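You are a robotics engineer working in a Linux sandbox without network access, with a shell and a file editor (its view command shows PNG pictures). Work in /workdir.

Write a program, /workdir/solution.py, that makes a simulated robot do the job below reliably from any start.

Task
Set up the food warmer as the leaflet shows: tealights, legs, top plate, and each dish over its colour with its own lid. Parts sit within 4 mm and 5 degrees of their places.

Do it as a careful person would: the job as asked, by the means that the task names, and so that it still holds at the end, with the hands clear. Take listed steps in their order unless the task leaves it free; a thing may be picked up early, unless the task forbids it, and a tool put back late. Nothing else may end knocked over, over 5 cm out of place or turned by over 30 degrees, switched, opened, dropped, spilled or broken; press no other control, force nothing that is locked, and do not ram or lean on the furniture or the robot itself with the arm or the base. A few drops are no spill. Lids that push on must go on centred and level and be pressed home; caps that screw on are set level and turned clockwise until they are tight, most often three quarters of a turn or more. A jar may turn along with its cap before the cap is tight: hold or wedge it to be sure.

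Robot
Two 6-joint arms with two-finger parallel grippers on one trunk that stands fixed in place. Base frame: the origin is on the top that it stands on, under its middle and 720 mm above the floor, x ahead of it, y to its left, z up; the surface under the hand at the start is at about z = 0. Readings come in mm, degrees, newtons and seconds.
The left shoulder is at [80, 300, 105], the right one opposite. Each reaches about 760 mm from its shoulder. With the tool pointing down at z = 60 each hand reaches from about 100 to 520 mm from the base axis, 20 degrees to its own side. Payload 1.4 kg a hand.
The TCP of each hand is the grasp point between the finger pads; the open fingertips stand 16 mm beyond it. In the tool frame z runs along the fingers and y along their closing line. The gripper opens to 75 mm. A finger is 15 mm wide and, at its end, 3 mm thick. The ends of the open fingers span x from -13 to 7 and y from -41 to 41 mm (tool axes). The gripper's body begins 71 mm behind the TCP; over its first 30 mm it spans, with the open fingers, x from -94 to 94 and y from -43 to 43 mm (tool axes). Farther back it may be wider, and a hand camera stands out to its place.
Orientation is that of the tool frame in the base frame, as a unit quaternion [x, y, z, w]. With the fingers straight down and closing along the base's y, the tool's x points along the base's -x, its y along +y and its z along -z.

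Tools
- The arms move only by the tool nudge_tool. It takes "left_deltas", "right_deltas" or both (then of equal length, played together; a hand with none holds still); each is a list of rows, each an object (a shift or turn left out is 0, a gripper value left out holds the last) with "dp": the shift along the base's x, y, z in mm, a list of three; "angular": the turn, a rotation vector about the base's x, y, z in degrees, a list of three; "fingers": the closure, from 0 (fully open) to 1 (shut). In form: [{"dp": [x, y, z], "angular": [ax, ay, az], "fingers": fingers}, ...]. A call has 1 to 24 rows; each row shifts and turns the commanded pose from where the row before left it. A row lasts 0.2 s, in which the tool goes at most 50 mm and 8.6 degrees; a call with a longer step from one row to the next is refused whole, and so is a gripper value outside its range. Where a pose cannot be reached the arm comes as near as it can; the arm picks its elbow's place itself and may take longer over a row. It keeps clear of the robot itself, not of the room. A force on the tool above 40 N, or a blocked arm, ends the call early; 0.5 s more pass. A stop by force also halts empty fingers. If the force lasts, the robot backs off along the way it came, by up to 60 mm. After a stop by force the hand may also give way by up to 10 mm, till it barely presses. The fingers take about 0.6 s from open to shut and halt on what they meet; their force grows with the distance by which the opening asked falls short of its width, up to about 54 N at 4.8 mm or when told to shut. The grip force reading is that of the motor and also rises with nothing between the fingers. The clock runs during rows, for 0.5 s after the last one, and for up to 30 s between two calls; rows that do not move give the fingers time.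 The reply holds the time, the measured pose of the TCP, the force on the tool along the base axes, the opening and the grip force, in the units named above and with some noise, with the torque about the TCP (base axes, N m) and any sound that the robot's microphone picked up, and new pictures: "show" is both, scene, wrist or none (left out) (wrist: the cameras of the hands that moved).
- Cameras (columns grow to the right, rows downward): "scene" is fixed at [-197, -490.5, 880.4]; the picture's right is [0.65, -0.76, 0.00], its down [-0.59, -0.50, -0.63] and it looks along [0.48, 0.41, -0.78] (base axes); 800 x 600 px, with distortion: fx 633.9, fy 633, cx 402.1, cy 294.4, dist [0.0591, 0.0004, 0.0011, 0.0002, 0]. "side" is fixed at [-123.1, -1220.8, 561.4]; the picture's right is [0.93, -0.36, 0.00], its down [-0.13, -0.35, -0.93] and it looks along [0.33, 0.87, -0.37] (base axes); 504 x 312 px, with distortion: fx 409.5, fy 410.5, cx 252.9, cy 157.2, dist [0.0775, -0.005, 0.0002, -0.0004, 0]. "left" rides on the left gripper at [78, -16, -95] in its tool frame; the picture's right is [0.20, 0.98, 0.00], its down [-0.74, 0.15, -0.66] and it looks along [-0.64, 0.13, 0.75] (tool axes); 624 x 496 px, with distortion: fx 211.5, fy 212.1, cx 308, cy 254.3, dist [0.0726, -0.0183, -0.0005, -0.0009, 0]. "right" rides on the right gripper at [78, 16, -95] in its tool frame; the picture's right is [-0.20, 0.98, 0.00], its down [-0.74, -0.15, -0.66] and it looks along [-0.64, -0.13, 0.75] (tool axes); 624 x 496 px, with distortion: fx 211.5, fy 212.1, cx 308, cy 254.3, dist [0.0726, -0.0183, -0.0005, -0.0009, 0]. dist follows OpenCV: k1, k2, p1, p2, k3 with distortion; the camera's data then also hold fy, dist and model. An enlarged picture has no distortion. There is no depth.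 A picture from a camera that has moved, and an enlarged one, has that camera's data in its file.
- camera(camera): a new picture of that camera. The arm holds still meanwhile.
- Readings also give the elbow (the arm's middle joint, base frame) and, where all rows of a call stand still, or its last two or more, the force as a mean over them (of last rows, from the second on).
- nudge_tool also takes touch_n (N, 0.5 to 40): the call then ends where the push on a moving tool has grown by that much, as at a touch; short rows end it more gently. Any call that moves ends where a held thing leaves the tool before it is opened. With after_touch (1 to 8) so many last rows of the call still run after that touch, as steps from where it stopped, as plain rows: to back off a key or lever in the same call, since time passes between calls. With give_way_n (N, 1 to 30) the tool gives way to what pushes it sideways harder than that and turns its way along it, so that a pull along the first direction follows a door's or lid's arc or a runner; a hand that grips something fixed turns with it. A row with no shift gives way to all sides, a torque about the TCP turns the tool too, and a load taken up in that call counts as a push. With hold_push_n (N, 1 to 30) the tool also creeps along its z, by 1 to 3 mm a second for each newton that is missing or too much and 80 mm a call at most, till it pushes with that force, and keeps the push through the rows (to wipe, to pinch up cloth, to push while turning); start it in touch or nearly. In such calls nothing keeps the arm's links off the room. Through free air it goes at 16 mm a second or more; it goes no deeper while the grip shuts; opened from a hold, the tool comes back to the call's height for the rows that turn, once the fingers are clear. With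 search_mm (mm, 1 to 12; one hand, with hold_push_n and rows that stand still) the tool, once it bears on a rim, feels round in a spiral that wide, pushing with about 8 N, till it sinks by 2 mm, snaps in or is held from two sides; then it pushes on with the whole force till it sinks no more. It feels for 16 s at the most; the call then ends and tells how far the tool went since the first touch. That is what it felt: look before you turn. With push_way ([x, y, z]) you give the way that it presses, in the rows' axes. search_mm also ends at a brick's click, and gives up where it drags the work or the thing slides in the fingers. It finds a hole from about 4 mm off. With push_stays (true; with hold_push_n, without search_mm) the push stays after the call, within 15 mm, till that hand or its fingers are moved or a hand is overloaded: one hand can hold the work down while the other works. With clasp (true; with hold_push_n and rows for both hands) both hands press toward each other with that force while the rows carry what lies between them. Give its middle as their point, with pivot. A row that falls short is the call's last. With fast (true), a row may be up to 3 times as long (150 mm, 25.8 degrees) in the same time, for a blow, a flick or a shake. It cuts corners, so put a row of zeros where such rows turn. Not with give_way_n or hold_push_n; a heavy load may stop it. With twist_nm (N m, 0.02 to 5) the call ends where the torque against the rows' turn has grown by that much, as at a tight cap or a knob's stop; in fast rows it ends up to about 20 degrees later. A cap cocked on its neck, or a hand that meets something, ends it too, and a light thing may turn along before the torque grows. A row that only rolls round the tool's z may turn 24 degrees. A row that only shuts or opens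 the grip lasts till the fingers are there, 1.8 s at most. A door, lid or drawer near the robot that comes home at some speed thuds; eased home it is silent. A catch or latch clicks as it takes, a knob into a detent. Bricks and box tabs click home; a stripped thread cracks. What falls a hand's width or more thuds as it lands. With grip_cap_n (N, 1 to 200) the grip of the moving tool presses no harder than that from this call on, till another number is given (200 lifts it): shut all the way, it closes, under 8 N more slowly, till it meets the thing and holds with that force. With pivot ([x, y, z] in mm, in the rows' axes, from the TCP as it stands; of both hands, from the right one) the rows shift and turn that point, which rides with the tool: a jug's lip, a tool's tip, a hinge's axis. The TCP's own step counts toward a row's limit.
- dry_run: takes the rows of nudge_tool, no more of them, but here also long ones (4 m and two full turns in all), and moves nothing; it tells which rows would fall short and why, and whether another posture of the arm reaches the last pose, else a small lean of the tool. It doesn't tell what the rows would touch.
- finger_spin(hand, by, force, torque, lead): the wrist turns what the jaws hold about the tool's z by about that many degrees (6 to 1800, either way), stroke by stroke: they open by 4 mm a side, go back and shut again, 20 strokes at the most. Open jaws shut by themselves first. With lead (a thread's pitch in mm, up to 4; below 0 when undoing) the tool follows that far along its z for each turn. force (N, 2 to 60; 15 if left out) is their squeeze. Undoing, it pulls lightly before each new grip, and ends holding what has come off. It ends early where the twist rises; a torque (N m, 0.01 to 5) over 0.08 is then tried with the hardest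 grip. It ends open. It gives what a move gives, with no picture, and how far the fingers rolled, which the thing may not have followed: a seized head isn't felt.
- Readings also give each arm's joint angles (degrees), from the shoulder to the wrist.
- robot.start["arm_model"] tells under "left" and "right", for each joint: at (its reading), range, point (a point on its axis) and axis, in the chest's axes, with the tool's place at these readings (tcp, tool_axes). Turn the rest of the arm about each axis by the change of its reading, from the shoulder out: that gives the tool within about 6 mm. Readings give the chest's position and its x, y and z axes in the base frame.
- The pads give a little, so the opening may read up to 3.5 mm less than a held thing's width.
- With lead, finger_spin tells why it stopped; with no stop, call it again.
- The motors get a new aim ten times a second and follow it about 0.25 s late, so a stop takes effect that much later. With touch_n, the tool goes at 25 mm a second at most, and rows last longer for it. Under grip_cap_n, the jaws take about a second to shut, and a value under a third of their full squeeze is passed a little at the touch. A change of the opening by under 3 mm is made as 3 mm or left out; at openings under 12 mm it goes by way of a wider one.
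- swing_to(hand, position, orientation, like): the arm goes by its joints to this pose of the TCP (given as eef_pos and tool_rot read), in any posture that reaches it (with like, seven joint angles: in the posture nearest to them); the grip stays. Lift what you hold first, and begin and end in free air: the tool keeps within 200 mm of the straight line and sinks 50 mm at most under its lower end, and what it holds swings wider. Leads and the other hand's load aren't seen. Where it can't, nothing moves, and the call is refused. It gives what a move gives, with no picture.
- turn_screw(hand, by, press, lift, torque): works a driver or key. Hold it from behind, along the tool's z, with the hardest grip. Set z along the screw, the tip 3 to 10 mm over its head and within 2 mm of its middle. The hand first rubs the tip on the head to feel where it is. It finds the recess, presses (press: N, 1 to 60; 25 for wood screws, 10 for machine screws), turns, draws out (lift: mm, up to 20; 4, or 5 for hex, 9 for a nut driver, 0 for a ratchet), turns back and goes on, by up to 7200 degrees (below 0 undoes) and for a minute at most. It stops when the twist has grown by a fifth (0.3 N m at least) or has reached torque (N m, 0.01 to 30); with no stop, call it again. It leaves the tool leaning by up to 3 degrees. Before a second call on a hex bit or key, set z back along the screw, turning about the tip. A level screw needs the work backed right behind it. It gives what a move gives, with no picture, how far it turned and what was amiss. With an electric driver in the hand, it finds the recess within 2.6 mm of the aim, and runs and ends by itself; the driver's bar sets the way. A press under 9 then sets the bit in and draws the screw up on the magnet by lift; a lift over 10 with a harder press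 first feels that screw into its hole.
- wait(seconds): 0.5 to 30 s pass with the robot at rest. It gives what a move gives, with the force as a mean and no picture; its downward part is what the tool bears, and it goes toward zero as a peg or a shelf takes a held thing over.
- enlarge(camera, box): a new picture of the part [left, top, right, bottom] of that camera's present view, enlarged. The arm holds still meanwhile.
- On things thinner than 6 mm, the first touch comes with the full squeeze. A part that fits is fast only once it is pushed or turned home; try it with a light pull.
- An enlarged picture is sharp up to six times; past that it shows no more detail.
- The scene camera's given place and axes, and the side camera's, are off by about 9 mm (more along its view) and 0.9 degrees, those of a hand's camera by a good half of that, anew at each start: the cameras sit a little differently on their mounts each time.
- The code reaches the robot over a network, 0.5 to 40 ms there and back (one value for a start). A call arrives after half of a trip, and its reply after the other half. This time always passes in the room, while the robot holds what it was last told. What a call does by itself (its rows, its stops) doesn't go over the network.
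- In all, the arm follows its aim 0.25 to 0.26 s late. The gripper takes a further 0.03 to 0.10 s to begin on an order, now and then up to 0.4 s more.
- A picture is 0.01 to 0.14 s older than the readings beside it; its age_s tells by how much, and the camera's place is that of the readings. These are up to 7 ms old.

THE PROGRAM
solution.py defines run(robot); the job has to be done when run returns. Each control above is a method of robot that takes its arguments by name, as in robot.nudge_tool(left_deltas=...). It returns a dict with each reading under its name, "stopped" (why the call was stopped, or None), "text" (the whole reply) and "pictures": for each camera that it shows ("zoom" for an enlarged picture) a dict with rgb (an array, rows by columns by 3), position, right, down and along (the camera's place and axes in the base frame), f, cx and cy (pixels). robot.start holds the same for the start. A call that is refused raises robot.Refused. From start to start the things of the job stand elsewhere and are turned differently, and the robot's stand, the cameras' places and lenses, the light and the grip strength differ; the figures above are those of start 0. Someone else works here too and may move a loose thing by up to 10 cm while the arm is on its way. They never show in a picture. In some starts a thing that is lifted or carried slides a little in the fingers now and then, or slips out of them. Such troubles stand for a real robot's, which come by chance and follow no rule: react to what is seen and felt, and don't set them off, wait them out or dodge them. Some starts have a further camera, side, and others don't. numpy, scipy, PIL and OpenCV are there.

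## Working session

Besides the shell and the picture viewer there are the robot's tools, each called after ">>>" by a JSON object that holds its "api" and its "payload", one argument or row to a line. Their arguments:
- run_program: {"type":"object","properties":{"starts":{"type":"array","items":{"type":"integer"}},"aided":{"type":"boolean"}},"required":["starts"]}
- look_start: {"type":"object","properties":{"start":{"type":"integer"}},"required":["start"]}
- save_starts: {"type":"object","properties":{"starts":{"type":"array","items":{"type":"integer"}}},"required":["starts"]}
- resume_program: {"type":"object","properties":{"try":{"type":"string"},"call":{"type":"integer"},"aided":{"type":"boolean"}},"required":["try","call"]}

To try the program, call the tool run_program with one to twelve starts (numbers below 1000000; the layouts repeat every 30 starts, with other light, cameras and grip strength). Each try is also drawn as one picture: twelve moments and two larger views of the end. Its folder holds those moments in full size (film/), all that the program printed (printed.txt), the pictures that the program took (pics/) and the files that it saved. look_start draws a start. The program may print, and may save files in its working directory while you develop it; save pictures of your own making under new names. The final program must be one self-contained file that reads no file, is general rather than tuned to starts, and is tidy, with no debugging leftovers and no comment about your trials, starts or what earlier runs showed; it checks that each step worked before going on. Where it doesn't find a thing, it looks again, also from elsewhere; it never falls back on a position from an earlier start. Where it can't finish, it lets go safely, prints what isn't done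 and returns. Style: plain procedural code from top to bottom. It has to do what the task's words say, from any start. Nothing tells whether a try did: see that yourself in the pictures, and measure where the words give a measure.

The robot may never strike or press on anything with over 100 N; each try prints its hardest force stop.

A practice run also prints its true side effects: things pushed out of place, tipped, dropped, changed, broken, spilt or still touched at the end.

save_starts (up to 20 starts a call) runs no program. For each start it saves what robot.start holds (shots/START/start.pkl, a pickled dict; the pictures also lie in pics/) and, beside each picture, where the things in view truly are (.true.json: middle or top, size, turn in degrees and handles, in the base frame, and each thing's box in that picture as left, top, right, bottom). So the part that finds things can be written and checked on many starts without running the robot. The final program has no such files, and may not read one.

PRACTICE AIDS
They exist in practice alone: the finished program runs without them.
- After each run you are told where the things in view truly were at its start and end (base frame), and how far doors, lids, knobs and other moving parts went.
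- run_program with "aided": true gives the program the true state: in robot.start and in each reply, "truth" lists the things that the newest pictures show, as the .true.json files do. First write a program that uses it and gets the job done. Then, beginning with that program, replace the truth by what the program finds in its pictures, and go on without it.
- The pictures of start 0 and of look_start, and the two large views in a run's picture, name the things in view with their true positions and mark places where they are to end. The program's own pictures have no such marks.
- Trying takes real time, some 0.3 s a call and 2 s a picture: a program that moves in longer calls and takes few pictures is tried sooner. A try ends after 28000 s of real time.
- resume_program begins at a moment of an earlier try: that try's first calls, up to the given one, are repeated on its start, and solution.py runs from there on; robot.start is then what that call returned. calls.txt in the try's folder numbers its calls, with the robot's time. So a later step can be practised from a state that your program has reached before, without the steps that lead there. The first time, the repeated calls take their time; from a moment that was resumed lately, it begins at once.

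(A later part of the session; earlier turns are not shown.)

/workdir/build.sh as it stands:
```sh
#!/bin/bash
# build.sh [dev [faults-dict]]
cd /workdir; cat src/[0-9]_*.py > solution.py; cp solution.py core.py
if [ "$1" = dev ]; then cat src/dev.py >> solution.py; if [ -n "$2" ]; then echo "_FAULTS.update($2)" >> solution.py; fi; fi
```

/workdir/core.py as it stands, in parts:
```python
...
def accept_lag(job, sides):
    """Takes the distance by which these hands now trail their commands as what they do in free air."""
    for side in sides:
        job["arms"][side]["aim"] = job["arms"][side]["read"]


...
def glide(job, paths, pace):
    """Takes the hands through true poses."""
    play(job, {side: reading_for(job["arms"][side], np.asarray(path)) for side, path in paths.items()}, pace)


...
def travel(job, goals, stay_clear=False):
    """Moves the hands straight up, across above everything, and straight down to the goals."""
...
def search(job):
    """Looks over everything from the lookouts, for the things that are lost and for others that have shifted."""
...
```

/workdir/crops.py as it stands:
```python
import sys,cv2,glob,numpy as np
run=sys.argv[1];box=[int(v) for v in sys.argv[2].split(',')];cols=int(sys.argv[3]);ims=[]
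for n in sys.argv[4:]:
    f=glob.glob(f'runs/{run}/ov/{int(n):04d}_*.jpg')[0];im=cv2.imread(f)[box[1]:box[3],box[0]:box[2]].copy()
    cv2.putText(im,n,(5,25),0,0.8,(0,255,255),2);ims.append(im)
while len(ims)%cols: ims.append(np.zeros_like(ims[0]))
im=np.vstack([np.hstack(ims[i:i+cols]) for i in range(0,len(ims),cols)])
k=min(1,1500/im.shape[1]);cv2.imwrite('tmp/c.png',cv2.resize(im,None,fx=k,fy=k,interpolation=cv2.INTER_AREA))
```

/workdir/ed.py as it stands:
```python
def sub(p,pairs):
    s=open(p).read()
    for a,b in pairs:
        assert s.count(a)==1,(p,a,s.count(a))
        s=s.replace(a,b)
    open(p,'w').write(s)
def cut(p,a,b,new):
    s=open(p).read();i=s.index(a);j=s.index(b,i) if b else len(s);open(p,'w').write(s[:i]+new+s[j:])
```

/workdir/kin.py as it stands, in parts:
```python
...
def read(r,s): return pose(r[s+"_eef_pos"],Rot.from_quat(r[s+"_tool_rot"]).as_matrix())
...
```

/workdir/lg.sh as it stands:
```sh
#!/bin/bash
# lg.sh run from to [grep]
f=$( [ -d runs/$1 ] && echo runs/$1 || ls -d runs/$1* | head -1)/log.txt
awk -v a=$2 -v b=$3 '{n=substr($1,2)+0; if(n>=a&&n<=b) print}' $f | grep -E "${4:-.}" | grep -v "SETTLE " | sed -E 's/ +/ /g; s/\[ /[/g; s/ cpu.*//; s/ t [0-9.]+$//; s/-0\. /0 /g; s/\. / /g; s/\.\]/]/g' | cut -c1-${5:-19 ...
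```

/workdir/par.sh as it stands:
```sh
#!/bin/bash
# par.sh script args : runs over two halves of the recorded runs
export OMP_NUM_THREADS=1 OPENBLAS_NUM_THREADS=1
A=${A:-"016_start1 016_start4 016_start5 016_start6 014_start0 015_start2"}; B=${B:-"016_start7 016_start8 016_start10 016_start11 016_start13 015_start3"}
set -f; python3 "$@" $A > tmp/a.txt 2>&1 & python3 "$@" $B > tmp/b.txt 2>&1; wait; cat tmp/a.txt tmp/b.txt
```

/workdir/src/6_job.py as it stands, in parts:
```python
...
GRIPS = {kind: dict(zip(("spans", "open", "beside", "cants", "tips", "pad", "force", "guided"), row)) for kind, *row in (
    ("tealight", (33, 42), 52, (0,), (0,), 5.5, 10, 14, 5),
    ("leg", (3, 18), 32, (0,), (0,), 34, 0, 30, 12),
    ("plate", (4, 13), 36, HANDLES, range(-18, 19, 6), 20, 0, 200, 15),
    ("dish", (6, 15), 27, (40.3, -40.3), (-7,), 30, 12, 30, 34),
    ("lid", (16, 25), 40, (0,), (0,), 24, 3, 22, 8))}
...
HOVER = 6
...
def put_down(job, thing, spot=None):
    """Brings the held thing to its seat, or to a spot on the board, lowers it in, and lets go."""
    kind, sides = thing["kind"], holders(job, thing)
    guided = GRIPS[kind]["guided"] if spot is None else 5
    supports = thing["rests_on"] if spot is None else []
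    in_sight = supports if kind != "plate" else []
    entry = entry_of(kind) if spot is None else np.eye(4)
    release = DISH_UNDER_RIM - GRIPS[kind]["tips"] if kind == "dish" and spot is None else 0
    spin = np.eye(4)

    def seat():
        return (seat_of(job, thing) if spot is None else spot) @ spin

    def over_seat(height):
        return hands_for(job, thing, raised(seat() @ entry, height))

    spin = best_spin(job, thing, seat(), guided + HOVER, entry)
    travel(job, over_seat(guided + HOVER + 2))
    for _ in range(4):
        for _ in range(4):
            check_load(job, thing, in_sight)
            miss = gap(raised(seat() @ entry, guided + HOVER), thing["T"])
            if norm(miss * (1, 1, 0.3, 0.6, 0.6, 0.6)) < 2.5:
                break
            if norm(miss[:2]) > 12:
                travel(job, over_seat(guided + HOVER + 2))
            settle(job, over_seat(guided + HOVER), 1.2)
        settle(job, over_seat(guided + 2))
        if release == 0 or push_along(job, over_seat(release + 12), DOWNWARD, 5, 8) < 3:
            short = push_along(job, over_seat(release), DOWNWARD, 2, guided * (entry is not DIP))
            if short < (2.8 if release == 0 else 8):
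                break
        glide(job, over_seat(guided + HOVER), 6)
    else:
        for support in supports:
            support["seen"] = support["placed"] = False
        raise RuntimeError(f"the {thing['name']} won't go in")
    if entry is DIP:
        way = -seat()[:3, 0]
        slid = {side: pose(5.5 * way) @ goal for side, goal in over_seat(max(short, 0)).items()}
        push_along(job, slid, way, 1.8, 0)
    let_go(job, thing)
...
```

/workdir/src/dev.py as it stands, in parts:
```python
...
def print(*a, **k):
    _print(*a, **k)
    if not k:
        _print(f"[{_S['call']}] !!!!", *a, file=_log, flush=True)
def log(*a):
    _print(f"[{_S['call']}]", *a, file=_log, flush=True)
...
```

```bash
cd /workdir; cp -r src src_v3; ./lg.sh 020_start25 0 2000 'REGAIN|LAY_DOWN|SEARCH|FOUND|!!!!|INSTALLED|PICK|PUT_DOWN' 170 | head -70; ./lg.sh 020_start17 0 2000 'SEARCH|FOUND|!!!!' 170
```

```text
[21] PICK tealight 3 left at [475.7 44.5 30.4] lean 24 roll 32
[36] PUT_DOWN tealight 3 spot [200 40 8] yaw 90.0 tilt 0.0
[52] PICK tealight 3 right at [200.3 40.8 29.5] lean 0 roll -2
[67] PUT_DOWN tealight 3 seat [249.4 -285.4 22 ] yaw 0.3 tilt 0.0
[93] INSTALLED tealight 3
[93] PICK tealight 2 left at [478.9 116.6 29.5] lean 0 roll -72
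[108] PUT_DOWN tealight 2 spot [280 60 8] yaw 90.0 tilt 0.0
[125] PICK tealight 2 right at [280.2 58.6 29.5] lean 0 roll -16
[139] PUT_DOWN tealight 2 seat [248.8 -187.5 22 ] yaw 0.3 tilt 0.0
[163] INSTALLED tealight 2
[163] PICK tealight 1 left at [375.7 329.5 29.5] lean 0 roll 91
[176] PUT_DOWN tealight 1 seat [248.2 -89.1 21.9] yaw 0.4 tilt 0.0
[198] INSTALLED tealight 1
[198] PICK leg 2 left at [446.6 219.9 58 ] lean 0 roll -78
[211] PUT_DOWN leg 2 spot [230 70 8] yaw 90.0 tilt 0.0
[224] PICK leg 2 right at [229.6 69.4 58.4] lean 4 roll 24
[239] PUT_DOWN leg 2 seat [249.3 -345.1 21.9] yaw 0.3 tilt 0.0
[257] INSTALLED leg 2
[257] PICK leg 1 left at [446.5 343.1 58 ] lean 0 roll 84
[270] PUT_DOWN leg 1 seat [248 -29 21.9] yaw 0.4 tilt 0.0
[295] !!!! Setback: something is in the hand's way.
[295] PUT_DOWN leg 1 spot [230 70 8] yaw 90.0 tilt 0.0
[338] !!!! Setback: the leg 1 won't go in.
[338] PUT_DOWN leg 1 spot [260 70 8] yaw 90.0 tilt 0.0
[391] !!!! Setback: the leg 1 won't go in.
[391] PUT_DOWN leg 1 spot [300 80 8] yaw 90.0 tilt 0.0
[447] !!!! Setback: the leg 1 won't go in.
[447] PUT_DOWN leg 1 spot [330 80 8] yaw 90.0 tilt 0.0
[503] !!!! Setback: the leg 1 won't go in.
[503] LAY_DOWN leg 1
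[512] SEARCH ['leg 1']
[533] FOUND? leg 1 True [332.6 79.1 8.5] yaw 90.6 tilt 0.9 TRUE [326.0, 76.0] foot 8.0 yaw -180.0 tilt 0
[533] PICK leg 1 left at [332.6 79.1 58.5] lean 0 roll -50
[549] PUT_DOWN leg 1 seat [247.5 -29.1 21.9] yaw 0.4 tilt 0.0
[581] !!!! Setback: something is in the hand's way.
[581] PUT_DOWN leg 1 spot [230 70 8] yaw 90.0 tilt 0.0
[590] !!!! Setback: something is in the hand's way.
[590] PUT_DOWN leg 1 spot [260 70 8] yaw 90.0 tilt 0.0
[597] !!!! Setback: something is in the hand's way.
[597] PUT_DOWN leg 1 spot [300 80 8] yaw 90.0 tilt 0.0
[605] !!!! Setback: something is in the hand's way.
[605] PUT_DOWN leg 1 spot [330 80 8] yaw 90.0 tilt 0.0
[613] !!!! Setback: something is in the hand's way.
[613] LAY_DOWN leg 1
[621] SEARCH ['leg 1']
[642] FOUND? leg 1 True [331.9 81.7 8.6] yaw 92.6 tilt 0.8 TRUE [325.0, 78.0] foot 8.0 yaw -178.0 tilt 0
[642] PICK leg 1 left at [331.9 81.7 58.6] lean 0 roll -49
[655] PUT_DOWN leg 1 seat [247.4 -28.9 21.9] yaw 0.4 tilt 0.0
[673] INSTALLED leg 1
[673] PICK plate left at [412.6 -12.9 56 ] lean 22 roll 46; right at [415 -356.9 56.8] lean 12 roll 10
[694] PUT_DOWN plate seat [249.1 -186.5 96.9] yaw 0.4 tilt 0.0
[724] INSTALLED plate
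[724] PICK red dish left at [200.9 155.9 54.5] lean 11 roll 9
[734] PUT_DOWN red dish seat [248 -88.2 66.9] yaw 0.3 tilt 0.0
[761] INSTALLED red dish
[761] PICK yellow dish left at [360.6 250.4 53.8] lean 7 roll -3
[773] PUT_DOWN yellow dish spot [230 70 8] yaw 90.0 tilt 0.0
[785] PICK yellow dish right at [190.8 81.7 54.3] lean 8 roll 2
[801] PUT_DOWN yellow dish seat [249.3 -186.3 66.9] yaw 0.5 tilt 0.0
[828] INSTALLED yellow dish
[828] PICK green dish left at [262.7 358.6 53.9] lean 7 roll 2
[840] PUT_DOWN green dish spot [230 60 8] yaw 90.0 tilt 0.0
[854] PICK green dish right at [189.9 71.2 54.3] lean 8 roll 2
[868] PUT_DOWN green dish seat [248.7 -284.7 66.9] yaw 0.2 tilt 0.0
[896] INSTALLED green dish
[896] PICK red lid right at [340.2 -446.3 48.6] lean 8 roll 16
[906] PUT_DOWN red lid seat [248.6 -88.6 96.9] yaw -113.7 tilt 0.0
[927] INSTALLED red lid
[927] PICK yellow lid right at [453.8 -445.7 48.6] lean 8 roll 20
[937] PUT_DOWN yellow lid seat [247.9 -187.4 96.9] yaw 60.5 tilt 0.0
[353] !!!! Setback: the red dish slipped out of the right hand.
[353] SEARCH ['red dish']
[376] FOUND? red dish True [214.5 125 8 ] yaw -180.0 tilt 0.0 TRUE [204.0, 122.0] foot 8.0 yaw -81.0 tilt 0
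[616] !!!! Setback: the green lid slipped out of the right hand.
[616] SEARCH ['green lid']
[637] FOUND? green lid True [233.9 -447.3 8 ] yaw -0.0 tilt 0.0 TRUE [218.0, -449.0] foot 8.0 yaw -90.0 tilt 0
[662] SEARCH []
[685] !!!! The food warmer is set up.
```

```bash
cd /workdir; ./lg.sh 020_start25 268 312 . 200 | grep -v -E "locate|settled" | head -80
```

```text
[268] .l n3 cmd [0 0 0 0 0 0] got [-0.6 0.3 -1.7 -0.1 0.1 0 ] at [444.3 339.7 54.9] F [0.1 -0.8 -0.2] op 13.4 g 29.3
[269] .l n5 cmd [-0.6 0.3 18.3 -0.1 0.1 0 ] got [-0.6 1.7 14.7 0 0.6 0 ] at [443.7 341.4 69.6] F [-1 0.3 -1.2] op 13.4 g 28.8
[270] refit leg 1 slack 0.7/1.6 support 0.71 change [0.3 -0.1 0.1 -0.4 -0.9 0 ]
[270] refit leg 1 slack 3.0/2.4 support 0.71 change [0.7 0.2 0.5 0 -1.1 0 ]
[270] refit leg 1 slack 7.0/4.5 support 0.72 change [0.6 0 0.1 -0.3 -1.1 0.1]
[270] look leg 1 [446.4 343.3 22.6] yaw -89.7 tilt 0.5 change [1.4 -0.9 -0.1 -0.4 -0.9 0 ] TRUE [440.0, 339.0] foot 22.0 yaw 0.0 tilt 0
[270] PUT_DOWN leg 1 seat [248 -29 21.9] yaw 0.4 tilt 0.0
[271] .l n24 cmd [-171.7 -354 24.1 0.3 1.4 -82.7] got [-170.7 -356.4 28.8 0.8 0.6 -82.3] at [273 -15 98.4] F [-1.5 2.4 -1 ] op 13.4 g 29.2
[272] .l n3 cmd [-30.6 -18.2 0 0 0 -7.2] got [-28.6 -16.4 -0.5 0 0.1 -7.4] at [244.4 -31.4 97.9] F [-1.3 0.8 -0.3] op 13.4 g 29.0
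[273] .l n3 cmd [-2.4 -1.1 -8.9 0 0.3 -0.2] got [-1.9 -1.8 -9.1 -0.1 0.2 -0.2] at [242.5 -33.2 88.8] F [1.3 -2.3 1.4] op 13.4 g 29.6
[274] refit leg 1 slack 0.7/1.6 support 0.72 change [1.9 -0.8 -0.9 0.1 -3.2 -0.3]
[274] refit leg 1 slack 3.0/5.2 support 0.76 change [3.7 0.5 -2.7 0.6 -3.6 -0.4]
[274] refit leg 1 slack 7.0/14.6 support 0.78 change [4 1.2 -3.6 0.9 -3.4 -0.4]
[274] look base [248.9 -187.1 7.9] yaw 0.3 tilt 0.1 change [0 -0.1 0 0 0 0 ] TRUE [241.0, -190.0] foot 8.0 yaw -90.0 tilt 0
[274] look leg 1 [251.2 -30.6 37.6] yaw -179.9 tilt 3.7 change [2.6 -0.8 -4.1 0.9 -3.5 -0.2] TRUE [243.0, -32.0] foot 30.0 yaw -90.0 tilt 3
[275] .l n3 cmd [0.4 1.5 2.1 -0.9 3.5 0.2] got [-2.7 2.7 1.9 -0.7 3.4 -0.2] at [239.8 -30.5 90.7] F [0.3 0.6 0 ] op 13.4 g 28.8
[276] .l n2 cmd [2.5 -0.5 0 0 0 0 ] got [2.7 -0.1 -0.2 0 0 0 ] at [242.5 -30.6 90.5] F [-1.4 0.2 -1 ] op 13.4 g 29.2
[277] refit leg 1 slack 0.7/1.6 support 0.79 change [0.8 0 -0.2 0 -0.7 -0.2]
[277] refit leg 1 slack 3.0/5.3 support 0.83 change [1.7 0.2 -1 0.1 -0.9 -0.3]
[277] refit leg 1 slack 7.0/14.8 support 0.81 change [2.2 0.5 -1.5 0.1 -1 -0.3]
[277] look base [249.1 -187 7.9] yaw 0.3 tilt 0.1 change [0.1 0.1 0 0 0 0 ] TRUE [241.0, -190.0] foot 8.0 yaw -90.0 tilt 0
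[277] look leg 1 [248.3 -29.4 39.2] yaw 179.5 tilt 1.0 change [-0.1 -0.7 -0.2 0 -0.8 -0.4] TRUE [242.0, -31.0] foot 34.0 yaw -90.0 tilt 1
[278] .l n2 cmd [0.8 0.5 -3.3 -0.1 1 0.8] got [1.1 -0.8 -3.6 -0.5 1.1 0.8] at [243.6 -31.4 86.9] F [0.6 -2.1 -1.2] op 13.4 g 28.7
[279] .l n2 cmd [-0.2 1.6 0 0 0 0 ] got [0.4 0.3 -1.5 0 0 0.1] at [244 -31.1 85.4] F [0.3 -1.5 -0.3] op 13.4 g 28.9
[280] .l n2 cmd [-0.6 1.3 1.8 0 0 0 ] got [-0.1 0.2 0.2 0 0 0 ] at [243.9 -30.9 85.6] F [0.8 -1.9 -0.6] op 13.4 g 28.9
[281] .l n2 cmd [-0.5 1.1 1.6 0 0 0 ] got [-0.4 0.4 1 -0.2 -0.1 0 ] at [243.5 -30.5 86.6] F [0.9 -2.8 -0.4] op 13.4 g 28.8
[282] .l n2 cmd [-0.2 0.9 0 0 0 0 ] got [-0.1 0.3 0.2 0 -0.1 0 ] at [243.4 -30.2 86.8] F [1.5 -1.8 -0.1] op 13.4 g 29.8
[283] .l n2 cmd [-0.1 0 -2 0 0 0 ] got [-0.1 -0.5 -1 0 0 -0.1] at [243.3 -30.7 85.8] F [1.6 -3 0.1] op 13.4 g 28.6
[284] .l n2 cmd [0 0.4 -2 0 0 0 ] got [-0.1 0.4 -0.9 0 0 0 ] at [243.2 -30.3 84.9] F [2.2 -2.4 -0.3] op 13.4 g 29.1
[285] .l n2 cmd [0 0 -2 0 0 0] got [0.1 0.2 -2 -0.1 0 0.1] at [243.3 -30.1 82.9] F [0.6 -2.6 -0.4] op 13.4 g 28.5
[286] .l n2 cmd [0 0 -2 0 0 0] got [-0.1 -0.2 -0.8 0 0 0 ] at [243.2 -30.3 82.1] F [1 -2.7 0.2] op 13.4 g 28.8
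[287] .l n2 cmd [0 0 -2 0 0 0] got [0 -0.2 -1.5 -0.1 0 0 ] at [243.2 -30.5 80.6] F [0.4 -1.8 -0.5] op 13.4 g 28.8
[288] .l n2 cmd [0 0 -2 0 0 0] got [0.1 0 -1.2 0 0 0 ] at [243.3 -30.5 79.4] F [0.7 -1.8 1.1] op 13.4 g 29.2
[289] .l n2 cmd [0 0 -2 0 0 0] got [0.2 -0.3 -0.1 -0.1 0 0 ] at [243.5 -30.8 79.3] F [0.5 -1.1 1.5] op 13.4 g 29.3
[290] .l n2 cmd [0 0 -2 0 0 0] got [0.1 -0.2 -0.1 0 -0.1 0 ] at [243.6 -31 79.2] F [1.8 -3.6 2.7] op 13.4 g 29.5
[291] .l n4 cmd [0 0 6.4 0 0 0 ] got [-0.5 0.9 0.4 0 0.1 0 ] at [243.1 -30.1 79.6] F [-0.1 -1.4 -1.2] op 13.4 g 28.6
[292] .l n4 cmd [0 -0.4 14 0.6 0.1 -0.2] got [-3.5 4.5 14.3 1.5 1 -0.2] at [239.6 -25.6 93.9] F [-0.3 0.7 -1.2] op 13.4 g 29.2
[293] refit leg 1 slack 0.7/1.6 support 0.81 change [0.7 0 -0.1 -0.2 -0.2 -0.2]
[293] look base [249 -186.9 7.9] yaw 0.3 tilt 0.1 change [-0.1 0.1 0 0 0 0 ] TRUE [241.0, -190.0] foot 8.0 yaw -90.0 tilt 0
[293] look leg 1 [244.5 -24.4 42.6] yaw -179.8 tilt 0.7 change [0.8 -0.3 -0.1 -0.3 -0.2 -0.2] TRUE [239.0, -26.0] foot 36.0 yaw -90.0 tilt 3
[294] .l n2 cmd [-0.6 0.2 0.1 0.3 0.2 0.2] got [0.4 1.2 1.1 0.4 -0.3 -0.1] at [240 -24.4 95 ] F [-0.1 -0.1 -1 ] op 13.4 g 29.0
[295] .l n3 cmd [-2.6 5.5 9.7 0.6 0.3 -0.3] got [-1.9 4.9 6.1 0.9 0.6 0.1] at [238.1 -19.5 101.1] F [0 -0.4 -1.1] op 13.4 g 29.0
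[295] !!!! Setback: something is in the hand's way.
[295] PUT_DOWN leg 1 spot [230 70 8] yaw 90.0 tilt 0.0
[296] .l n23 cmd [-16.7 94.8 -11 -0.9 1.1 -90 ] got [-16.4 95 -8.2 -1.3 0.8 -89.9] at [221.7 75.5 92.9] F [0.1 -1.8 -0.8] op 13.4 g 29.1
[297] .l n4 cmd [1.6 -5.1 -19.9 -0.5 0.1 -0.3] got [1.3 -5.5 -17.7 -0.5 -0.4 -0.5] at [223 70 75.2] F [0.7 -0.5 -0.1] op 13.4 g 28.6
[298] refit leg 1 slack 0.7/1.6 support 0.66 change [-0.2 -0.5 -0.1 -0.4 0.2 0 ]
[298] refit leg 1 slack 3.0/2.4 support 0.66 change [-0.1 -1.7 0 -1 0.1 -0.2]
[298] refit leg 1 slack 7.0/4.6 support 0.67 change [-0.4 -3.1 0.6 -2 0.2 -0.6]
[298] look leg 1 [230.3 69.9 24.5] yaw 89.9 tilt 0.8 change [0.2 0.3 1.3 -0.7 0.6 0.2] TRUE [225.0, 66.0] foot 18.0 yaw -180.0 tilt 2
[299] .l n3 cmd [-0.7 -0.9 -7.3 0.7 -0.6 -0.2] got [-0.6 -1.3 -6.7 0.4 -0.6 0.1] at [222.4 68.7 68.5] F [0.5 0 0.2] op 13.4 g 28.5
[300] .l n2 cmd [-0.2 1 -2.8 0 0 0 ] got [-0.4 0.8 -2.7 0.1 -0.1 0 ] at [222 69.5 65.8] F [-0.4 -0.4 0.3] op 13.4 g 28.7
[301] .l n2 cmd [0.5 0 -2 0 0 0 ] got [0.4 -0.2 -0.2 -0.1 0.1 0.1] at [222.4 69.3 65.6] F [1 -1 2] op 13.4 g 28.6
[302] .l n2 cmd [0.2 0.1 -2 0 0 0 ] got [0.1 -0.1 -0.1 0 0 0 ] at [222.5 69.2 65.5] F [0.3 -0.4 3.6] op 13.4 g 29.1
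[303] .l n2 cmd [0.1 0.2 -2 0 0 0 ] got [0.7 0.2 -0.3 -0.1 -0.1 0 ] at [223.2 69.4 65.2] F [0.7 -1.9 4.4] op 13.4 g 29.3
[304] .l n2 cmd [-0.4 0 -2 0 0 0 ] got [-0.2 0 -0.3 0 0 -0.1] at [223 69.4 64.9] F [0.5 -1.8 5.3] op 13.4 g 29.2
[305] .l n2 cmd [-0.2 0 -2 0 0 0 ] got [-0.2 0.8 -0.9 0.2 -0.2 0 ] at [222.8 70.2 64 ] F [0.9 -2.5 6 ] op 13.4 g 29.5
[306] .l n4 cmd [0 0 6.2 0 0 0 ] got [-0.4 0.1 0.4 0 0 0 ] at [222.4 70.3 64.4] F [-0.7 1.2 1.7] op 13.4 g 28.3
[307] .l n3 cmd [0.5 -0.4 7.7 0.3 0.5 0 ] got [0.2 -0.9 2.9 0.5 0.5 -0.2] at [222.6 69.4 67.3] F [-1.2 0.9 -1.5] op 13.4 g 28.9
[308] refit leg 1 slack 0.7/1.7 support 0.58 change [-0.2 -0.9 -0.2 -1.5 0.2 -0.3]
[308] refit leg 1 slack 3.0/2.4 support 0.60 change [0.1 -2 -0.6 -2.1 0.1 -0.5]
[308] refit leg 1 slack 7.0/4.6 support 0.63 change [0.5 -2.1 -1.4 -1.8 -0.1 -0.5]
[308] look leg 1 [229.8 68.6 16.1] yaw 89.4 tilt 1.4 change [-0.3 -1.5 -0.5 -1.6 0.2 -0.4] TRUE [225.0, 66.0] foot 10.0 yaw 180.0 tilt 2
[309] .l n2 cmd [0.1 0.1 -3.5 1.6 -0.2 0.4] got [-0.1 -0.7 -1.7 1.1 0.2 0.4] at [222.5 68.7 65.6] F [-0.7 1 1.6] op 13.4 g 28.8
[310] .l n2 cmd [0.5 1.1 0 0 0 0 ] got [0.5 0.5 0 -0.1 0.1 0.2] at [223 69.2 65.6] F [0.6 -0.6 1.4] op 13.4 g 28.8
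[311] .l n2 cmd [-0.1 0.2 -2 0 0 0 ] got [0.9 0.3 0 0 -0.2 0.1] at [223.9 69.5 65.6] F [0.8 -4.2 2.6] op 13.4 g 29.3
[312] .l n2 cmd [-0.8 0 -2 0 0 0 ] got [-0.6 -0.4 -0.4 -0.3 0 -0.1] at [223.3 69.1 65.2] F [0.6 -1.4 3.3] op 13.4 g 29.0
```

```bash
cd /workdir; python3 crops.py 020_start25 380,250,880,900 3 270 274 293 298 308 550 2>&1 | tail -1 || true; ls runs/020_start25/ov | awk -F_ '$1>265 && $1<600' | tr '\n' ' '
```

```text
IndexError: list index out of range
0270_left.jpg 0274_left.jpg 0277_left.jpg 0293_left.jpg 0298_left.jpg 0308_left.jpg 0318_left.jpg 0329_left.jpg 0341_left.jpg 0345_left.jpg 0359_left.jpg 0370_left.jpg 0381_left.jpg 0394_left.jpg 0409_left.jpg 0419_left.jpg 0433_left.jpg 0450_left.jpg 0453_left.jpg 0466_left.jpg 0477_left.jpg 0489_left.jpg 0540_left.jpg 0549_left.jpg 0553_left.jpg 0556_left.jpg 0570_left.jpg 0576_left.jpg 0584_left.jpg 0586_left.jpg 0593_left.jpg 
```

```bash
cd /workdir; python3 crops.py 020_start25 400,280,850,950 4 270 274 293 298
```

```text
(no output)
```

View /workdir/tmp/c.png

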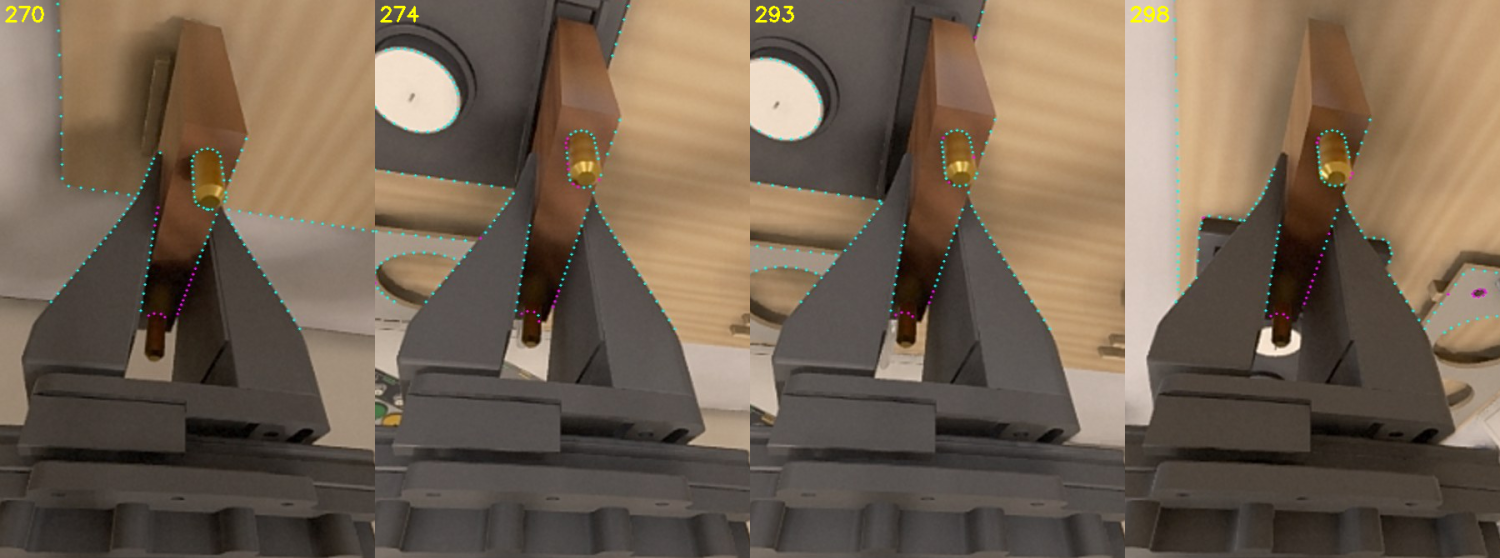

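```bash
cd /workdir; ./build.sh; export A="020_start1? 020_start2[01] 017_start14 017_start15" B="020_start2[2-7] 017_start17"; for th in 0.5 0.2; do sed -i "s/slant < np.where(wall, [0-9.]*, 0.22)/slant < np.where(wall, $th, 0.22)/" core.py; echo "== $th"; for m in held loose pick; do echo $m; ./par.sh lk.py leg $m | awk '/mean/ || n++<14'; done; done; ./build.sh
```

```text
== 0.5
held
57 mean [0.2 0.3 0.2 0. ] sd [0.6, 0.84, 0.87, 0.59] 12s
020_start25 274 leg 1 [-1.7 -2.1  4.8  0.7] True 
020_start25 277 leg 1 [-1.7 -1.4  4.5 -0. ] True 
020_start25 293 leg 1 [-1.1 -1.7  6.2 -2.3] True 
020_start25 298 leg 1 [-1.1  1.3  5.9 -1.2] True 
020_start25 308 leg 1 [-1.6  0.5  5.1 -0.7] True 
020_start25 318 leg 1 [-1.2  1.3  6.3 -1.3] True 
020_start25 329 leg 1 [-1.2  1.1  4.  -0.2] True 
020_start25 341 leg 1 [-0.4  1.7  4.5 -0.3] True 
020_start25 345 leg 1 [-0.8  1.1  5.2 -0.8] True 
020_start25 359 leg 1 [-0.9  1.8  4.3 -0.5] True 
020_start25 370 leg 1 [-0.1  0.8  5.3 -0.6] True 
020_start25 381 leg 1 [-0.8  1.2  5.6 -1.6] True 
020_start25 409 leg 1 [-0.5  1.   3.9 -0.7] True 
020_start25 419 leg 1 [-0.4  0.6  4.5 -1.7] True 
82 mean [-0.3  0.4  2.3 -0.5] sd [0.84, 1.33, 2.85, 1.35] 17s
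loose
25 mean [ 0.1  0.3 -0.2  0.4] sd [0.38, 0.49, 0.22, 0.3] 6s
24 mean [ 0.1  0.2 -0.2  0.6] sd [0.48, 0.57, 0.28, 0.4] 4s
pick
25 mean [0.3 0.2 0.  0. ] sd [0.29, 0.47, 0.04, 0.0] 3s
22 mean [0.4 0.2 0.  0. ] sd [0.26, 0.48, 0.03, 0.0] 3s
== 0.2
held
020_start21 251 leg 1 [ 1.2  0.1  6.2 -1.8] True 
57 mean [0.3 0.2 0.3 0.1] sd [0.5, 0.57, 1.1, 0.5] 11s
020_start25 274 leg 1 [-1.3 -1.6  4.5  1.4] True 
020_start25 277 leg 1 [-1.9 -0.9  4.4  0.2] True 
020_start25 293 leg 1 [-1.5 -1.1  5.4 -1.3] True 
020_start25 298 leg 1 [-0.6  2.   5.9 -0.9] True 
020_start25 308 leg 1 [-1.5  0.7  5.1 -0.8] True 
020_start25 318 leg 1 [-1.1  1.2  6.2 -1.3] True 
020_start25 329 leg 1 [-1.1  1.1  4.  -0.3] True 
020_start25 341 leg 1 [-0.2  1.8  4.5 -0.3] True 
020_start25 345 leg 1 [-0.8  1.   5.1 -0.8] True 
020_start25 359 leg 1 [-0.9  1.8  4.3 -0.5] True 
020_start25 370 leg 1 [-0.1  0.8  5.3 -0.6] True 
020_start25 381 leg 1 [-0.8  1.2  5.6 -1.6] True 
020_start25 409 leg 1 [-0.5  1.   3.9 -0.7] True 
82 mean [-0.1  0.4  2.2 -0.3] sd [0.78, 0.92, 2.93, 1.14] 16s
loose
25 mean [ 0.1  0.3 -0.1  0.4] sd [0.37, 0.48, 0.22, 0.3] 6s
24 mean [ 0.   0.2 -0.1  0.5] sd [0.44, 0.54, 0.27, 0.39] 5s
pick
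25 mean [0.3 0.2 0.  0. ] sd [0.29, 0.51, 0.04, 0.0] 9s
22 mean [0.4 0.1 0.  0. ] sd [0.25, 0.49, 0.03, 0.0] 8s
```

```bash
cd /workdir; cat > t23.py <<'E'
import re,glob,sys,numpy as np
np.set_printoptions(precision=1,suppress=True)
num=lambda s:[float(v) for v in re.findall(r'-?\d+\.?\d*',s)]
for d in sorted(sum([glob.glob('runs/'+p) for p in sys.argv[1:]],[])):
    L=open(d+'/log.txt').read().split('\n')
    for i,l in enumerate(L):
        m=re.match(r'\[(\d+)\] PUT_DOWN (\w+ dish) seat (\[.*?\])',l)
        if not m: continue
        name=m.group(2);seat=np.array(num(m.group(3)));hover=None;go=None
        for k in L[i+1:]:
            if 'PUT_DOWN' in k or '!!!!' in k: break
            if f'LET_GO {name}' in k: go=k
            if f'look {name}' in k:
                b=np.array(num(re.search(r'\[[^\]]*\] yaw',k).group(0)));t=np.array(num(k.split('TRUE')[1]))
                if go is None: hover=(b,t)
                else:
                    g=np.array(num(re.search(r'dish (\[.*?\])',go).group(1)));h=np.array(num(re.search(r' at (\[.*?\])',go).group(1)));side=re.search(r'(left|right) at',go).group(1)
                    u=(h-g)[:2];u/=np.linalg.norm(u);y={'r':-92,'y':-190,'g':-288}[name[0]];e=t[:2]-(241,y)
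                    print(d[-2:],name[0],side[0],'dir',u,'hover bel',(hover[0]-seat)[:2],'true',hover[1][:2]-(241,y),'tilt',hover[1][4],'| go bel',g-seat,'| end bel',(b-seat)[:2],'true',e,'along grip %.1f'%(e@u));break
E
python3 t23.py '020_*'
```

```text
16 r r dir [ 0.2 -1. ] hover bel [0.3 0. ] true [0. 0.] tilt 0.0 | go bel [0.7 0.3 4.5] | end bel [0.  0.5] true [0. 1.] along grip -1.0
16 y r dir [-0.9  0.4] hover bel [-1.5  0.5] true [-2.  1.] tilt 0.0 | go bel [-0.6 -0.1  8.1] | end bel [-0.1 -1.4] true [ 0. -1.] along grip -0.4
16 g r dir [-0.8  0.6] hover bel [1.1 0.1] true [0. 0.] tilt 1.0 | go bel [0.8 0.7 6.4] | end bel [ 0.1 -0.8] true [ 0. -1.] along grip -0.6
17 r r dir [-1.  0.] hover bel [ 0.4 -1.5] true [-1. -2.] tilt 0.0 | go bel [1.1 0.4 6.2] | end bel [ 1.5 -1.1] true [ 1. -1.] along grip -1.0
17 y r dir [-0.9  0.4] hover bel [-0.8  1.2] true [-2.  1.] tilt 1.0 | go bel [-0.2  1.3  6.7] | end bel [-0.6  0.2] true [-1.  0.] along grip 0.9
17 g r dir [-1.   0.3] hover bel [-0.6 -0.1] true [-1. -1.] tilt 1.0 | go bel [0.4 0.1 5.2] | end bel [ 0.9 -0.4] true [ 1. -1.] along grip -1.3
18 r r dir [ 0.6 -0.8] hover bel [ 0.6 -0.5] true [ 0. -1.] tilt 1.0 | go bel [1.  0.9 6.8] | end bel [1.1 0.6] true [1. 1.] along grip -0.2
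18 y r dir [-0.8  0.6] hover bel [-1.3  0.3] true [-2.  1.] tilt 1.0 | go bel [-0.9 -0.7  5.8] | end bel [-0.8 -1.5] true [-1. -1.] along grip 0.2
18 g r dir [-0.9  0.4] hover bel [ 0.6 -0.9] true [-1. -1.] tilt 1.0 | go bel [0.8 0.4 5.9] | end bel [0.6 0.3] true [-1.  0.] along grip 0.9
19 r r dir [ 0.3 -0.9] hover bel [ 0.8 -1.4] true [ 1. -2.] tilt 0.0 | go bel [1.7 0.3 5.7] | end bel [1.5 0.4] true [1. 0.] along grip 0.3
19 y r dir [-0.9  0.4] hover bel [-0.5  0.4] true [-1. -1.] tilt 1.0 | go bel [0.2 1.  8. ] | end bel [-0.4  0. ] true [-1. -1.] along grip 0.4
19 g r dir [-0.9  0.4] hover bel [-0.7 -0.9] true [-2. -2.] tilt 1.0 | go bel [-0.4 -0.1  9.3] | end bel [ 0.1 -0.3] true [-1.  0.] along grip 0.9
20 r r dir [-1.  -0.2] hover bel [ 0.2 -1.5] true [-3. -2.] tilt 1.0 | go bel [ 1.5 -0.3  6.8] | end bel [ 1.1 -1.2] true [ 0. -2.] along grip 0.3
20 y r dir [-0.9  0.5] hover bel [-1.1  0.5] true [-2.  0.] tilt 1.0 | go bel [-0.5  0.6  6.3] | end bel [-0.8 -0.6] true [-2. -2.] along grip 0.7
20 g r dir [-0.9  0.4] hover bel [ 0.5 -1. ] true [-2. -2.] tilt 0.0 | go bel [ 0.2 -0.4  6.1] | end bel [-0.7 -0.2] true [-2. -1.] along grip 1.5
21 r r dir [ 0.3 -0.9] hover bel [0.8 0.9] true [0. 1.] tilt 0.0 | go bel [1.  0.5 6. ] | end bel [0.9 0.5] true [0. 1.] along grip -0.9
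21 y r dir [-0.9  0.4] hover bel [-1.  -0.4] true [-2.  0.] tilt 1.0 | go bel [0.1 0.3 4.5] | end bel [-0.1 -0.4] true [0. 0.] along grip 0.0
21 g r dir [-0.6  0.8] hover bel [-1.9 -0.8] true [-3. -1.] tilt 1.0 | go bel [-1.  -0.3  5.8] | end bel [-1.4 -1.7] true [-2. -2.] along grip -0.3
22 r r dir [ 0.4 -0.9] hover bel [ 0.9 -0.1] true [ 0. -1.] tilt 1.0 | go bel [ 0.3 -1.1  7.3] | end bel [ 0.2 -0.1] true [ 0. -1.] along grip 0.9
22 y r dir [-0.9  0.5] hover bel [-1.8  0.3] true [-2. -1.] tilt 1.0 | go bel [-1.   1.8  6.8] | end bel [-1.6  1. ] true [-1.  0.] along grip 0.9
22 g r dir [-0.9  0.4] hover bel [-0.4  0.2] true [-2. -1.] tilt 0.0 | go bel [ 0.3 -0.3  7.4] | end bel [-0.1 -0.7] true [-1. -2.] along grip 0.2
23 r l dir [-0.8  0.6] hover bel [-1.1 -1. ] true [-1. -2.] tilt 1.0 | go bel [-0.8  0.4  6. ] | end bel [0.3 0.7] true [1. 1.] along grip -0.2
23 y r dir [-0.9  0.5] hover bel [ 0.2 -1.4] true [ 0. -1.] tilt 1.0 | go bel [0.1 0.2 6.8] | end bel [ 0.  -0.2] true [0. 0.] along grip 0.0
23 g r dir [-0.9  0.5] hover bel [-1.1 -0.1] true [-3. -1.] tilt 0.0 | go bel [-0.1  0.2  4.7] | end bel [-0.7 -0.7] true [-2. -1.] along grip 1.3
24 r r dir [-1.   0.3] hover bel [-1.1 -0.4] true [-3. -1.] tilt 0.0 | go bel [ 0.8 -0.4  5.2] | end bel [-0.4 -1.7] true [-1. -2.] along grip 0.5
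24 y r dir [-0.9  0.4] hover bel [ 0.  -1.1] true [ 0. -1.] tilt 1.0 | go bel [-0.5 -0.1  8.4] | end bel [-0.3 -0.6] true [-1. -1.] along grip 0.5
24 g r dir [-1.   0.2] hover bel [-1.4  0.1] true [-2.  0.] tilt 0.0 | go bel [0.5 0.1 8. ] | end bel [-0.9  0.7] true [-1.  0.] along grip 1.0
25 r l dir [-0.9  0.5] hover bel [1.5 2. ] true [0. 2.] tilt 1.0 | go bel [1.7 0.7 6.6] | end bel [ 1.  -0.1] true [0. 1.] along grip 0.5
25 y r dir [-0.9  0.4] hover bel [-1.3 -0.1] true [-2.  1.] tilt 1.0 | go bel [-1.3 -0.4  5.8] | end bel [-1.6 -1.5] true [-2. -1.] along grip 1.4
25 g r dir [-0.8  0.5] hover bel [-1.5  0.6] true [-3.  1.] tilt 0.0 | go bel [0.5 0.2 6. ] | end bel [ 0.4 -0.9] true [-1. -1.] along grip 0.3
26 r r dir [-1.   0.3] hover bel [-0.8 -0.3] true [-3.  0.] tilt 1.0 | go bel [ 0.6 -0.9  5.6] | end bel [-0.5 -1.2] true [-1. -1.] along grip 0.7
26 y r dir [-0.9  0.5] hover bel [-0.3 -0.6] true [-2. -1.] tilt 0.0 | go bel [ 0.3 -0.1  7.3] | end bel [ 0.2 -0.7] true [-1. -1.] along grip 0.4
26 g r dir [-1.   0.3] hover bel [-0.7  0.7] true [-3.  0.] tilt 0.0 | go bel [0.1 0.2 5.6] | end bel [-0.2 -0.4] true [-2. -1.] along grip 1.7
27 r r dir [ 0.2 -1. ] hover bel [-0.4  0.2] true [-1.  0.] tilt 0.0 | go bel [ 0.9 -0.4  5.5] | end bel [0.2 1.2] true [0. 1.] along grip -1.0
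27 y r dir [-0.9  0.4] hover bel [-1.1 -1.4] true [-2. -1.] tilt 1.0 | go bel [-1.6 -1.7  4.2] | end bel [-1.8 -1.9] true [-2. -2.] along grip 1.1
27 g r dir [-0.6  0.8] hover bel [-0.2  1.4] true [-2.  2.] tilt 1.0 | go bel [-0.5 -1.1  6.8] | end bel [-1.5 -1.9] true [-2. -2.] along grip -0.3
```

```bash
cd /workdir; python3 - <<'E'
from ed import *
sub('src/6_job.py',[('''    guided = GRIPS[kind]["guided"] if spot is None else 5
''','''    guided = GRIPS[kind]["guided"] if spot is None else 12
'''),
('''    travel(job, over_seat(guided + HOVER + 2))
    for _ in range(4):
        for _ in range(4):''','''    travel(job, over_seat(guided + HOVER + 2))
    for tolerance in [2.8 if release == 0 else 8] + [np.clip(guided - 3, 2.8, 9)] * 3:
        for _ in range(4):'''),
('''            if short < (2.8 if release == 0 else 8):
                break
        glide(job, over_seat(guided + HOVER), 6)
''','''            if short < tolerance:
                break
        glide(job, over_seat(guided + HOVER), 6)
        accept_lag(job, sides)
'''),
('''    """Brings the held thing to its seat, or to a spot on the board, lowers it in, and lets go."""''',
'''    """Brings the held thing to its seat, or to a spot on the board, lowers it in, and lets go.

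    If it stops short again and again though it is well within its guides, it has slid down in the fingers.
    """''')])
E
./lg.sh 020_start25 549 600 'look leg|refit|!!|PUT' 190 | head -30; python3 t16.py 2>&1 | grep 020_ | awk '{print}' | head -30; cat t16.py
```

```text
[549] refit leg 1 slack 0.7/1.6 support 0.68 change [0 0.2 0.2 0.8 0.8 -0.6]
[549] refit leg 1 slack 3.0/2.4 support 0.76 change [-0.4 -2.2 0.8 -0.6 1 -1.1]
[549] refit leg 1 slack 7.0/4.6 support 0.70 change [0.6 -5.7 2.2 -3 -0.1 -1.8]
[549] look leg 1 [332.8 79.3 25.2] yaw 89.9 tilt 0.6 change [-0.5 0.2 0.5 0.9 0.7 -0.8] TRUE [327.0, 75.0] foot 24.0 yaw 180.0 tilt 0
[549] PUT_DOWN leg 1 seat [247.5 -29.1 21.9] yaw 0.4 tilt 0.0
[553] refit leg 1 slack 0.7/1.6 support 0.83 change [0 -0.5 0 -0.2 0.4 0.4]
[553] look leg 1 [249.7 -26.9 40.3] yaw -179.1 tilt 0.4 change [2.4 0.9 -0.8 0.2 -0.2 0.6] TRUE [243.0, -30.0] foot 38.0 yaw -90.0 tilt 1
[556] refit leg 1 slack 0.7/1.6 support 0.79 change [0 0.1 0 0 -0.1 0 ]
[556] refit leg 1 slack 3.0/5.2 support 0.80 change [0.2 0 0.3 0 -0.4 -0.1]
[556] refit leg 1 slack 7.0/14.7 support 0.82 change [1.1 -0.2 1.3 0.1 -1.2 -0.5]
[556] look leg 1 [248.1 -28.3 40.4] yaw -179.6 tilt 0.5 change [-0.3 -0.2 -0.1 0 -0.1 0 ] TRUE [242.0, -31.0] foot 38.0 yaw -90.0 tilt 1
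[570] refit leg 1 slack 0.7/1.6 support 0.70 change [0.7 -1.2 -0.6 0.6 -1 -1.1]
[570] refit leg 1 slack 3.0/5.2 support 0.79 change [0.5 -0.3 -4.3 0.4 0.7 -0.7]
[570] refit leg 1 slack 7.0/14.7 support 0.78 change [1.1 0.2 -5.2 0.5 0.8 -0.7]
[570] look leg 1 [248.4 -31.4 41.7] yaw 179.0 tilt 1.0 change [0.9 -1.1 -0.7 0.6 -1 -1.2] TRUE [242.0, -33.0] foot 33.0 yaw -90.0 tilt 3
[576] refit leg 1 slack 0.7/1.6 support 0.75 change [0.3 -0.8 -0.2 -0.4 -0.2 -0.2]
[576] refit leg 1 slack 3.0/5.3 support 0.80 change [1.5 -0.8 -2.2 -0.9 0.1 -0.2]
[576] refit leg 1 slack 7.0/14.8 support 0.82 change [1 -0.1 -4.6 -1 1.3 0.2]
[576] look leg 1 [247.5 -31.6 38 ] yaw 179.7 tilt 1.2 change [-1.1 -2 -0.1 -0.5 -0.2 -0.4] TRUE [241.0, -32.0] foot 28.0 yaw -89.0 tilt 3
[581] !!!! Setback: something is in the hand's way.
[581] PUT_DOWN leg 1 spot [230 70 8] yaw 90.0 tilt 0.0
[584] refit leg 1 slack 0.7/1.6 support 0.54 change [-0.5 -0.4 -0.2 -0.4 0.2 -0.1]
[584] refit leg 1 slack 3.0/2.4 support 0.68 change [0.4 -3 -1.2 -1.2 -0.4 -1 ]
[584] refit leg 1 slack 7.0/4.6 support 0.61 change [0.9 -0.3 -5 1.7 -0.9 -2.4]
[584] look leg 1 [230.6 66.4 22.8] yaw 89.1 tilt 1.6 change [0.9 -2 0.2 -1.5 -0.2 -0.8] TRUE [226.0, 65.0] foot 14.0 yaw -179.0 tilt 4
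[586] refit leg 1 slack 0.7/1.7 support 0.67 change [0.2 0.2 -0.2 0.1 -0.4 -1.2]
[586] refit leg 1 slack 3.0/2.5 support 0.69 change [1 -0.1 -1 0.3 -0.9 -1.3]
[586] refit leg 1 slack 7.0/4.8 support 0.71 change [1.7 -1.2 -1.3 -0.1 -1.3 -1.5]
[586] look leg 1 [229.1 69.2 18.7] yaw 88.4 tilt 0.6 change [0 -0.1 -0.4 0.1 -0.4 -1.2] TRUE [225.0, 67.0] foot 9.0 yaw -178.0 tilt 5
[590] !!!! Setback: something is in the hand's way.
import re,glob,numpy as np
# true in-hand changes between consecutive looks while held: foot z minus read z, tilt
for d in sorted(glob.glob('runs/01[4-9]_*')+glob.glob('runs/02*_*')):
    last={};held=None;prev=None
    for l in open(d+'/log.txt'):
        m=re.match(r'\[(\d+)\] +\.([lr]) .* at \[(.*?)\]',l)
        if m: last[m.group(2)]=[float(v) for v in m.group(3).split()]
        m=re.match(r'\[(\d+)\] PICK (.*?) (left|right) at',l)
        if m: held=m.group(2);side=m.group(3)[0];prev=None
        if 'LET_GO' in l: held=None
        m=re.match(r'\[(\d+)\] +look (.*?) \[.*change \[(.*?)\] TRUE \[(.*?), (.*?)\] foot (\S+) yaw (\S+) tilt (\d+)',l)
        if m and m.group(2)==held:
            ch=np.array([float(v) for v in m.group(3).split()])
            if np.linalg.norm(ch[3:])>3 or abs(ch[2])>4: print(d[5:],m.group(1),held,ch,'tilt',m.group(8))
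```

```bash
cd /workdir; ./lg.sh 020_start25 556 581 '\.l' 190; python3 crops.py 020_start25 400,200,850,950 4 553 556 570 576
```

```text
[557] .l n2 cmd [0.4 -0.3 -4.5 -0.1 0.5 -0.1] got [-0.2 -0.9 -3 -0.6 0.4 -0.1] at [240.1 -32.5 88.2] F [-2.9 2.6 -1.3] op 13.4 g 30.1
[558] .l n2 cmd [0.5 1 -1.5 0 0 0 ] got [-0.2 0.1 -1.4 0.1 0.1 -0.1] at [239.9 -32.4 86.8] F [0.9 -1.2 -1 ] op 13.4 g 30.3
[559] .l n2 cmd [0.8 0.8 0 0 0 0 ] got [-0.2 1 -1.2 0.1 0 0 ] at [239.7 -31.4 85.6] F [0.6 -1.4 -0.9] op 13.4 g 30.9
[560] .l n2 cmd [1.1 -0.2 1.1 0 0 0 ] got [0.8 0.3 1.1 0.1 0 -0.1] at [240.5 -31.1 86.7] F [-4.4 4.5 -3.4] op 13.4 g 30.4
[561] .l n2 cmd [0.2 -0.6 -2 0 0 0 ] got [0.8 -0.9 0.4 -0.3 0 0 ] at [241.3 -32 87.1] F [-0.5 0.9 -0.7] op 13.4 g 30.8
[562] .l n2 cmd [-0.4 0.1 -2 0 0 0 ] got [0 -0.5 -1.3 -0.1 -0.1 -0.1] at [241.3 -32.5 85.8] F [-0.5 0.1 0 ] op 13.4 g 30.0
[563] .l n2 cmd [-0.4 0.4 -2 0 0 0 ] got [-0.1 -0.1 -3.1 0 0 0 ] at [241.2 -32.6 82.7] F [0.4 -1.1 -0.8] op 13.4 g 30.6
[564] .l n2 cmd [0 0 -2 0 0 0] got [-0.1 -0.2 -0.1 0 -0.1 0 ] at [241.1 -32.8 82.6] F [0.3 -0.9 0.2] op 13.4 g 30.6
[565] .l n2 cmd [0 0 -2 0 0 0] got [0 0 -0.2 0 0.1 0 ] at [241.1 -32.8 82.4] F [-0.7 0.1 1.4] op 13.4 g 30.4
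[566] .l n2 cmd [0 0 -2 0 0 0] got [0.1 -0.1 -0.1 0 0 0 ] at [241.2 -32.9 82.3] F [-1.1 2.1 0.4] op 13.4 g 30.7
[567] .l n2 cmd [0 0 -2 0 0 0] got [0.2 0 -0.1 0 -0.1 0.1] at [241.4 -32.9 82.2] F [0.9 -0.4 2.7] op 13.4 g 30.4
[568] .l n4 cmd [0 0 7.5 0 0 0 ] got [-1 0.2 1.3 0.1 0.2 -0.1] at [240.4 -32.7 83.5] F [-0.7 1.1 -1.1] op 13.4 g 30.5
[569] .l n3 cmd [0.9 -0.7 10.5 0.2 0 0.2] got [-0.2 -0.7 9.8 0.3 0 0.2] at [240.2 -33.4 93.3] F [-1.8 6.5 -2.2] op 13.4 g 30.3
[571] .l n2 cmd [-0.1 1.6 0.7 -0.6 1 1.2] got [0.6 1.8 0.6 -0.3 1.1 0.9] at [240.8 -31.6 93.9] F [-1.3 0.1 -1.5] op 13.4 g 30.8
[572] .l n2 cmd [0 1.2 -2.5 0 0 0 ] got [0.1 -0.7 -3.1 -0.1 -0.1 0 ] at [240.9 -32.3 90.8] F [0.2 -2.9 0.6] op 13.4 g 30.6
[573] .l n2 cmd [-0.2 2 0 0 0 0 ] got [0.3 0.6 -1 -0.1 0 0.1] at [241.2 -31.7 89.8] F [0.1 -2.4 0.1] op 13.4 g 29.9
[574] .l n2 cmd [-0.5 1.5 0 0 0 0 ] got [-0.1 0.3 -0.1 -0.2 -0.1 0 ] at [241.1 -31.4 89.7] F [0 -1.4 -0.2] op 13.4 g 30.5
[575] .l n2 cmd [-0.5 1.4 0 0 0 0 ] got [0 0.6 0 -0.2 0 0.1] at [241.1 -30.8 89.7] F [2 -4.4 0.7] op 13.4 g 30.7
[577] .l n2 cmd [0.9 2.4 1.9 1.1 0.3 0.6] got [-0.3 0.9 3.6 0.1 0 0.6] at [240.8 -29.9 93.3] F [-0.9 -0.3 -1 ] op 13.4 g 29.9
[578] .l n2 cmd [0.9 2.3 0 0 0 0 ] got [1.1 0.3 0 -0.2 0.1 0.1] at [241.9 -29.6 93.3] F [0 -2.5 0.6] op 13.4 g 30.5
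[579] .l n2 cmd [0.1 1.2 0 1.2 0.2 -0.1] got [0.3 1.1 1.4 0.5 0.1 -0.2] at [242.2 -28.5 94.7] F [-1.4 0 -1.2] op 13.4 g 30.7
[580] .l n2 cmd [-0.3 0.7 -3 0 0 0 ] got [0 -0.1 0 -0.1 0 0 ] at [242.2 -28.6 94.7] F [0 -2.5 0.8] op 13.4 g 30.8
[581] .l n4 cmd [-0.5 -4.4 12.1 -2.1 -0.3 -0.1] got [-3 4.4 5.6 0.5 0.7 0.1] at [239.2 -24.2 100.3] F [-0.4 0.7 -0.9] op 13.4 g 30.4
```

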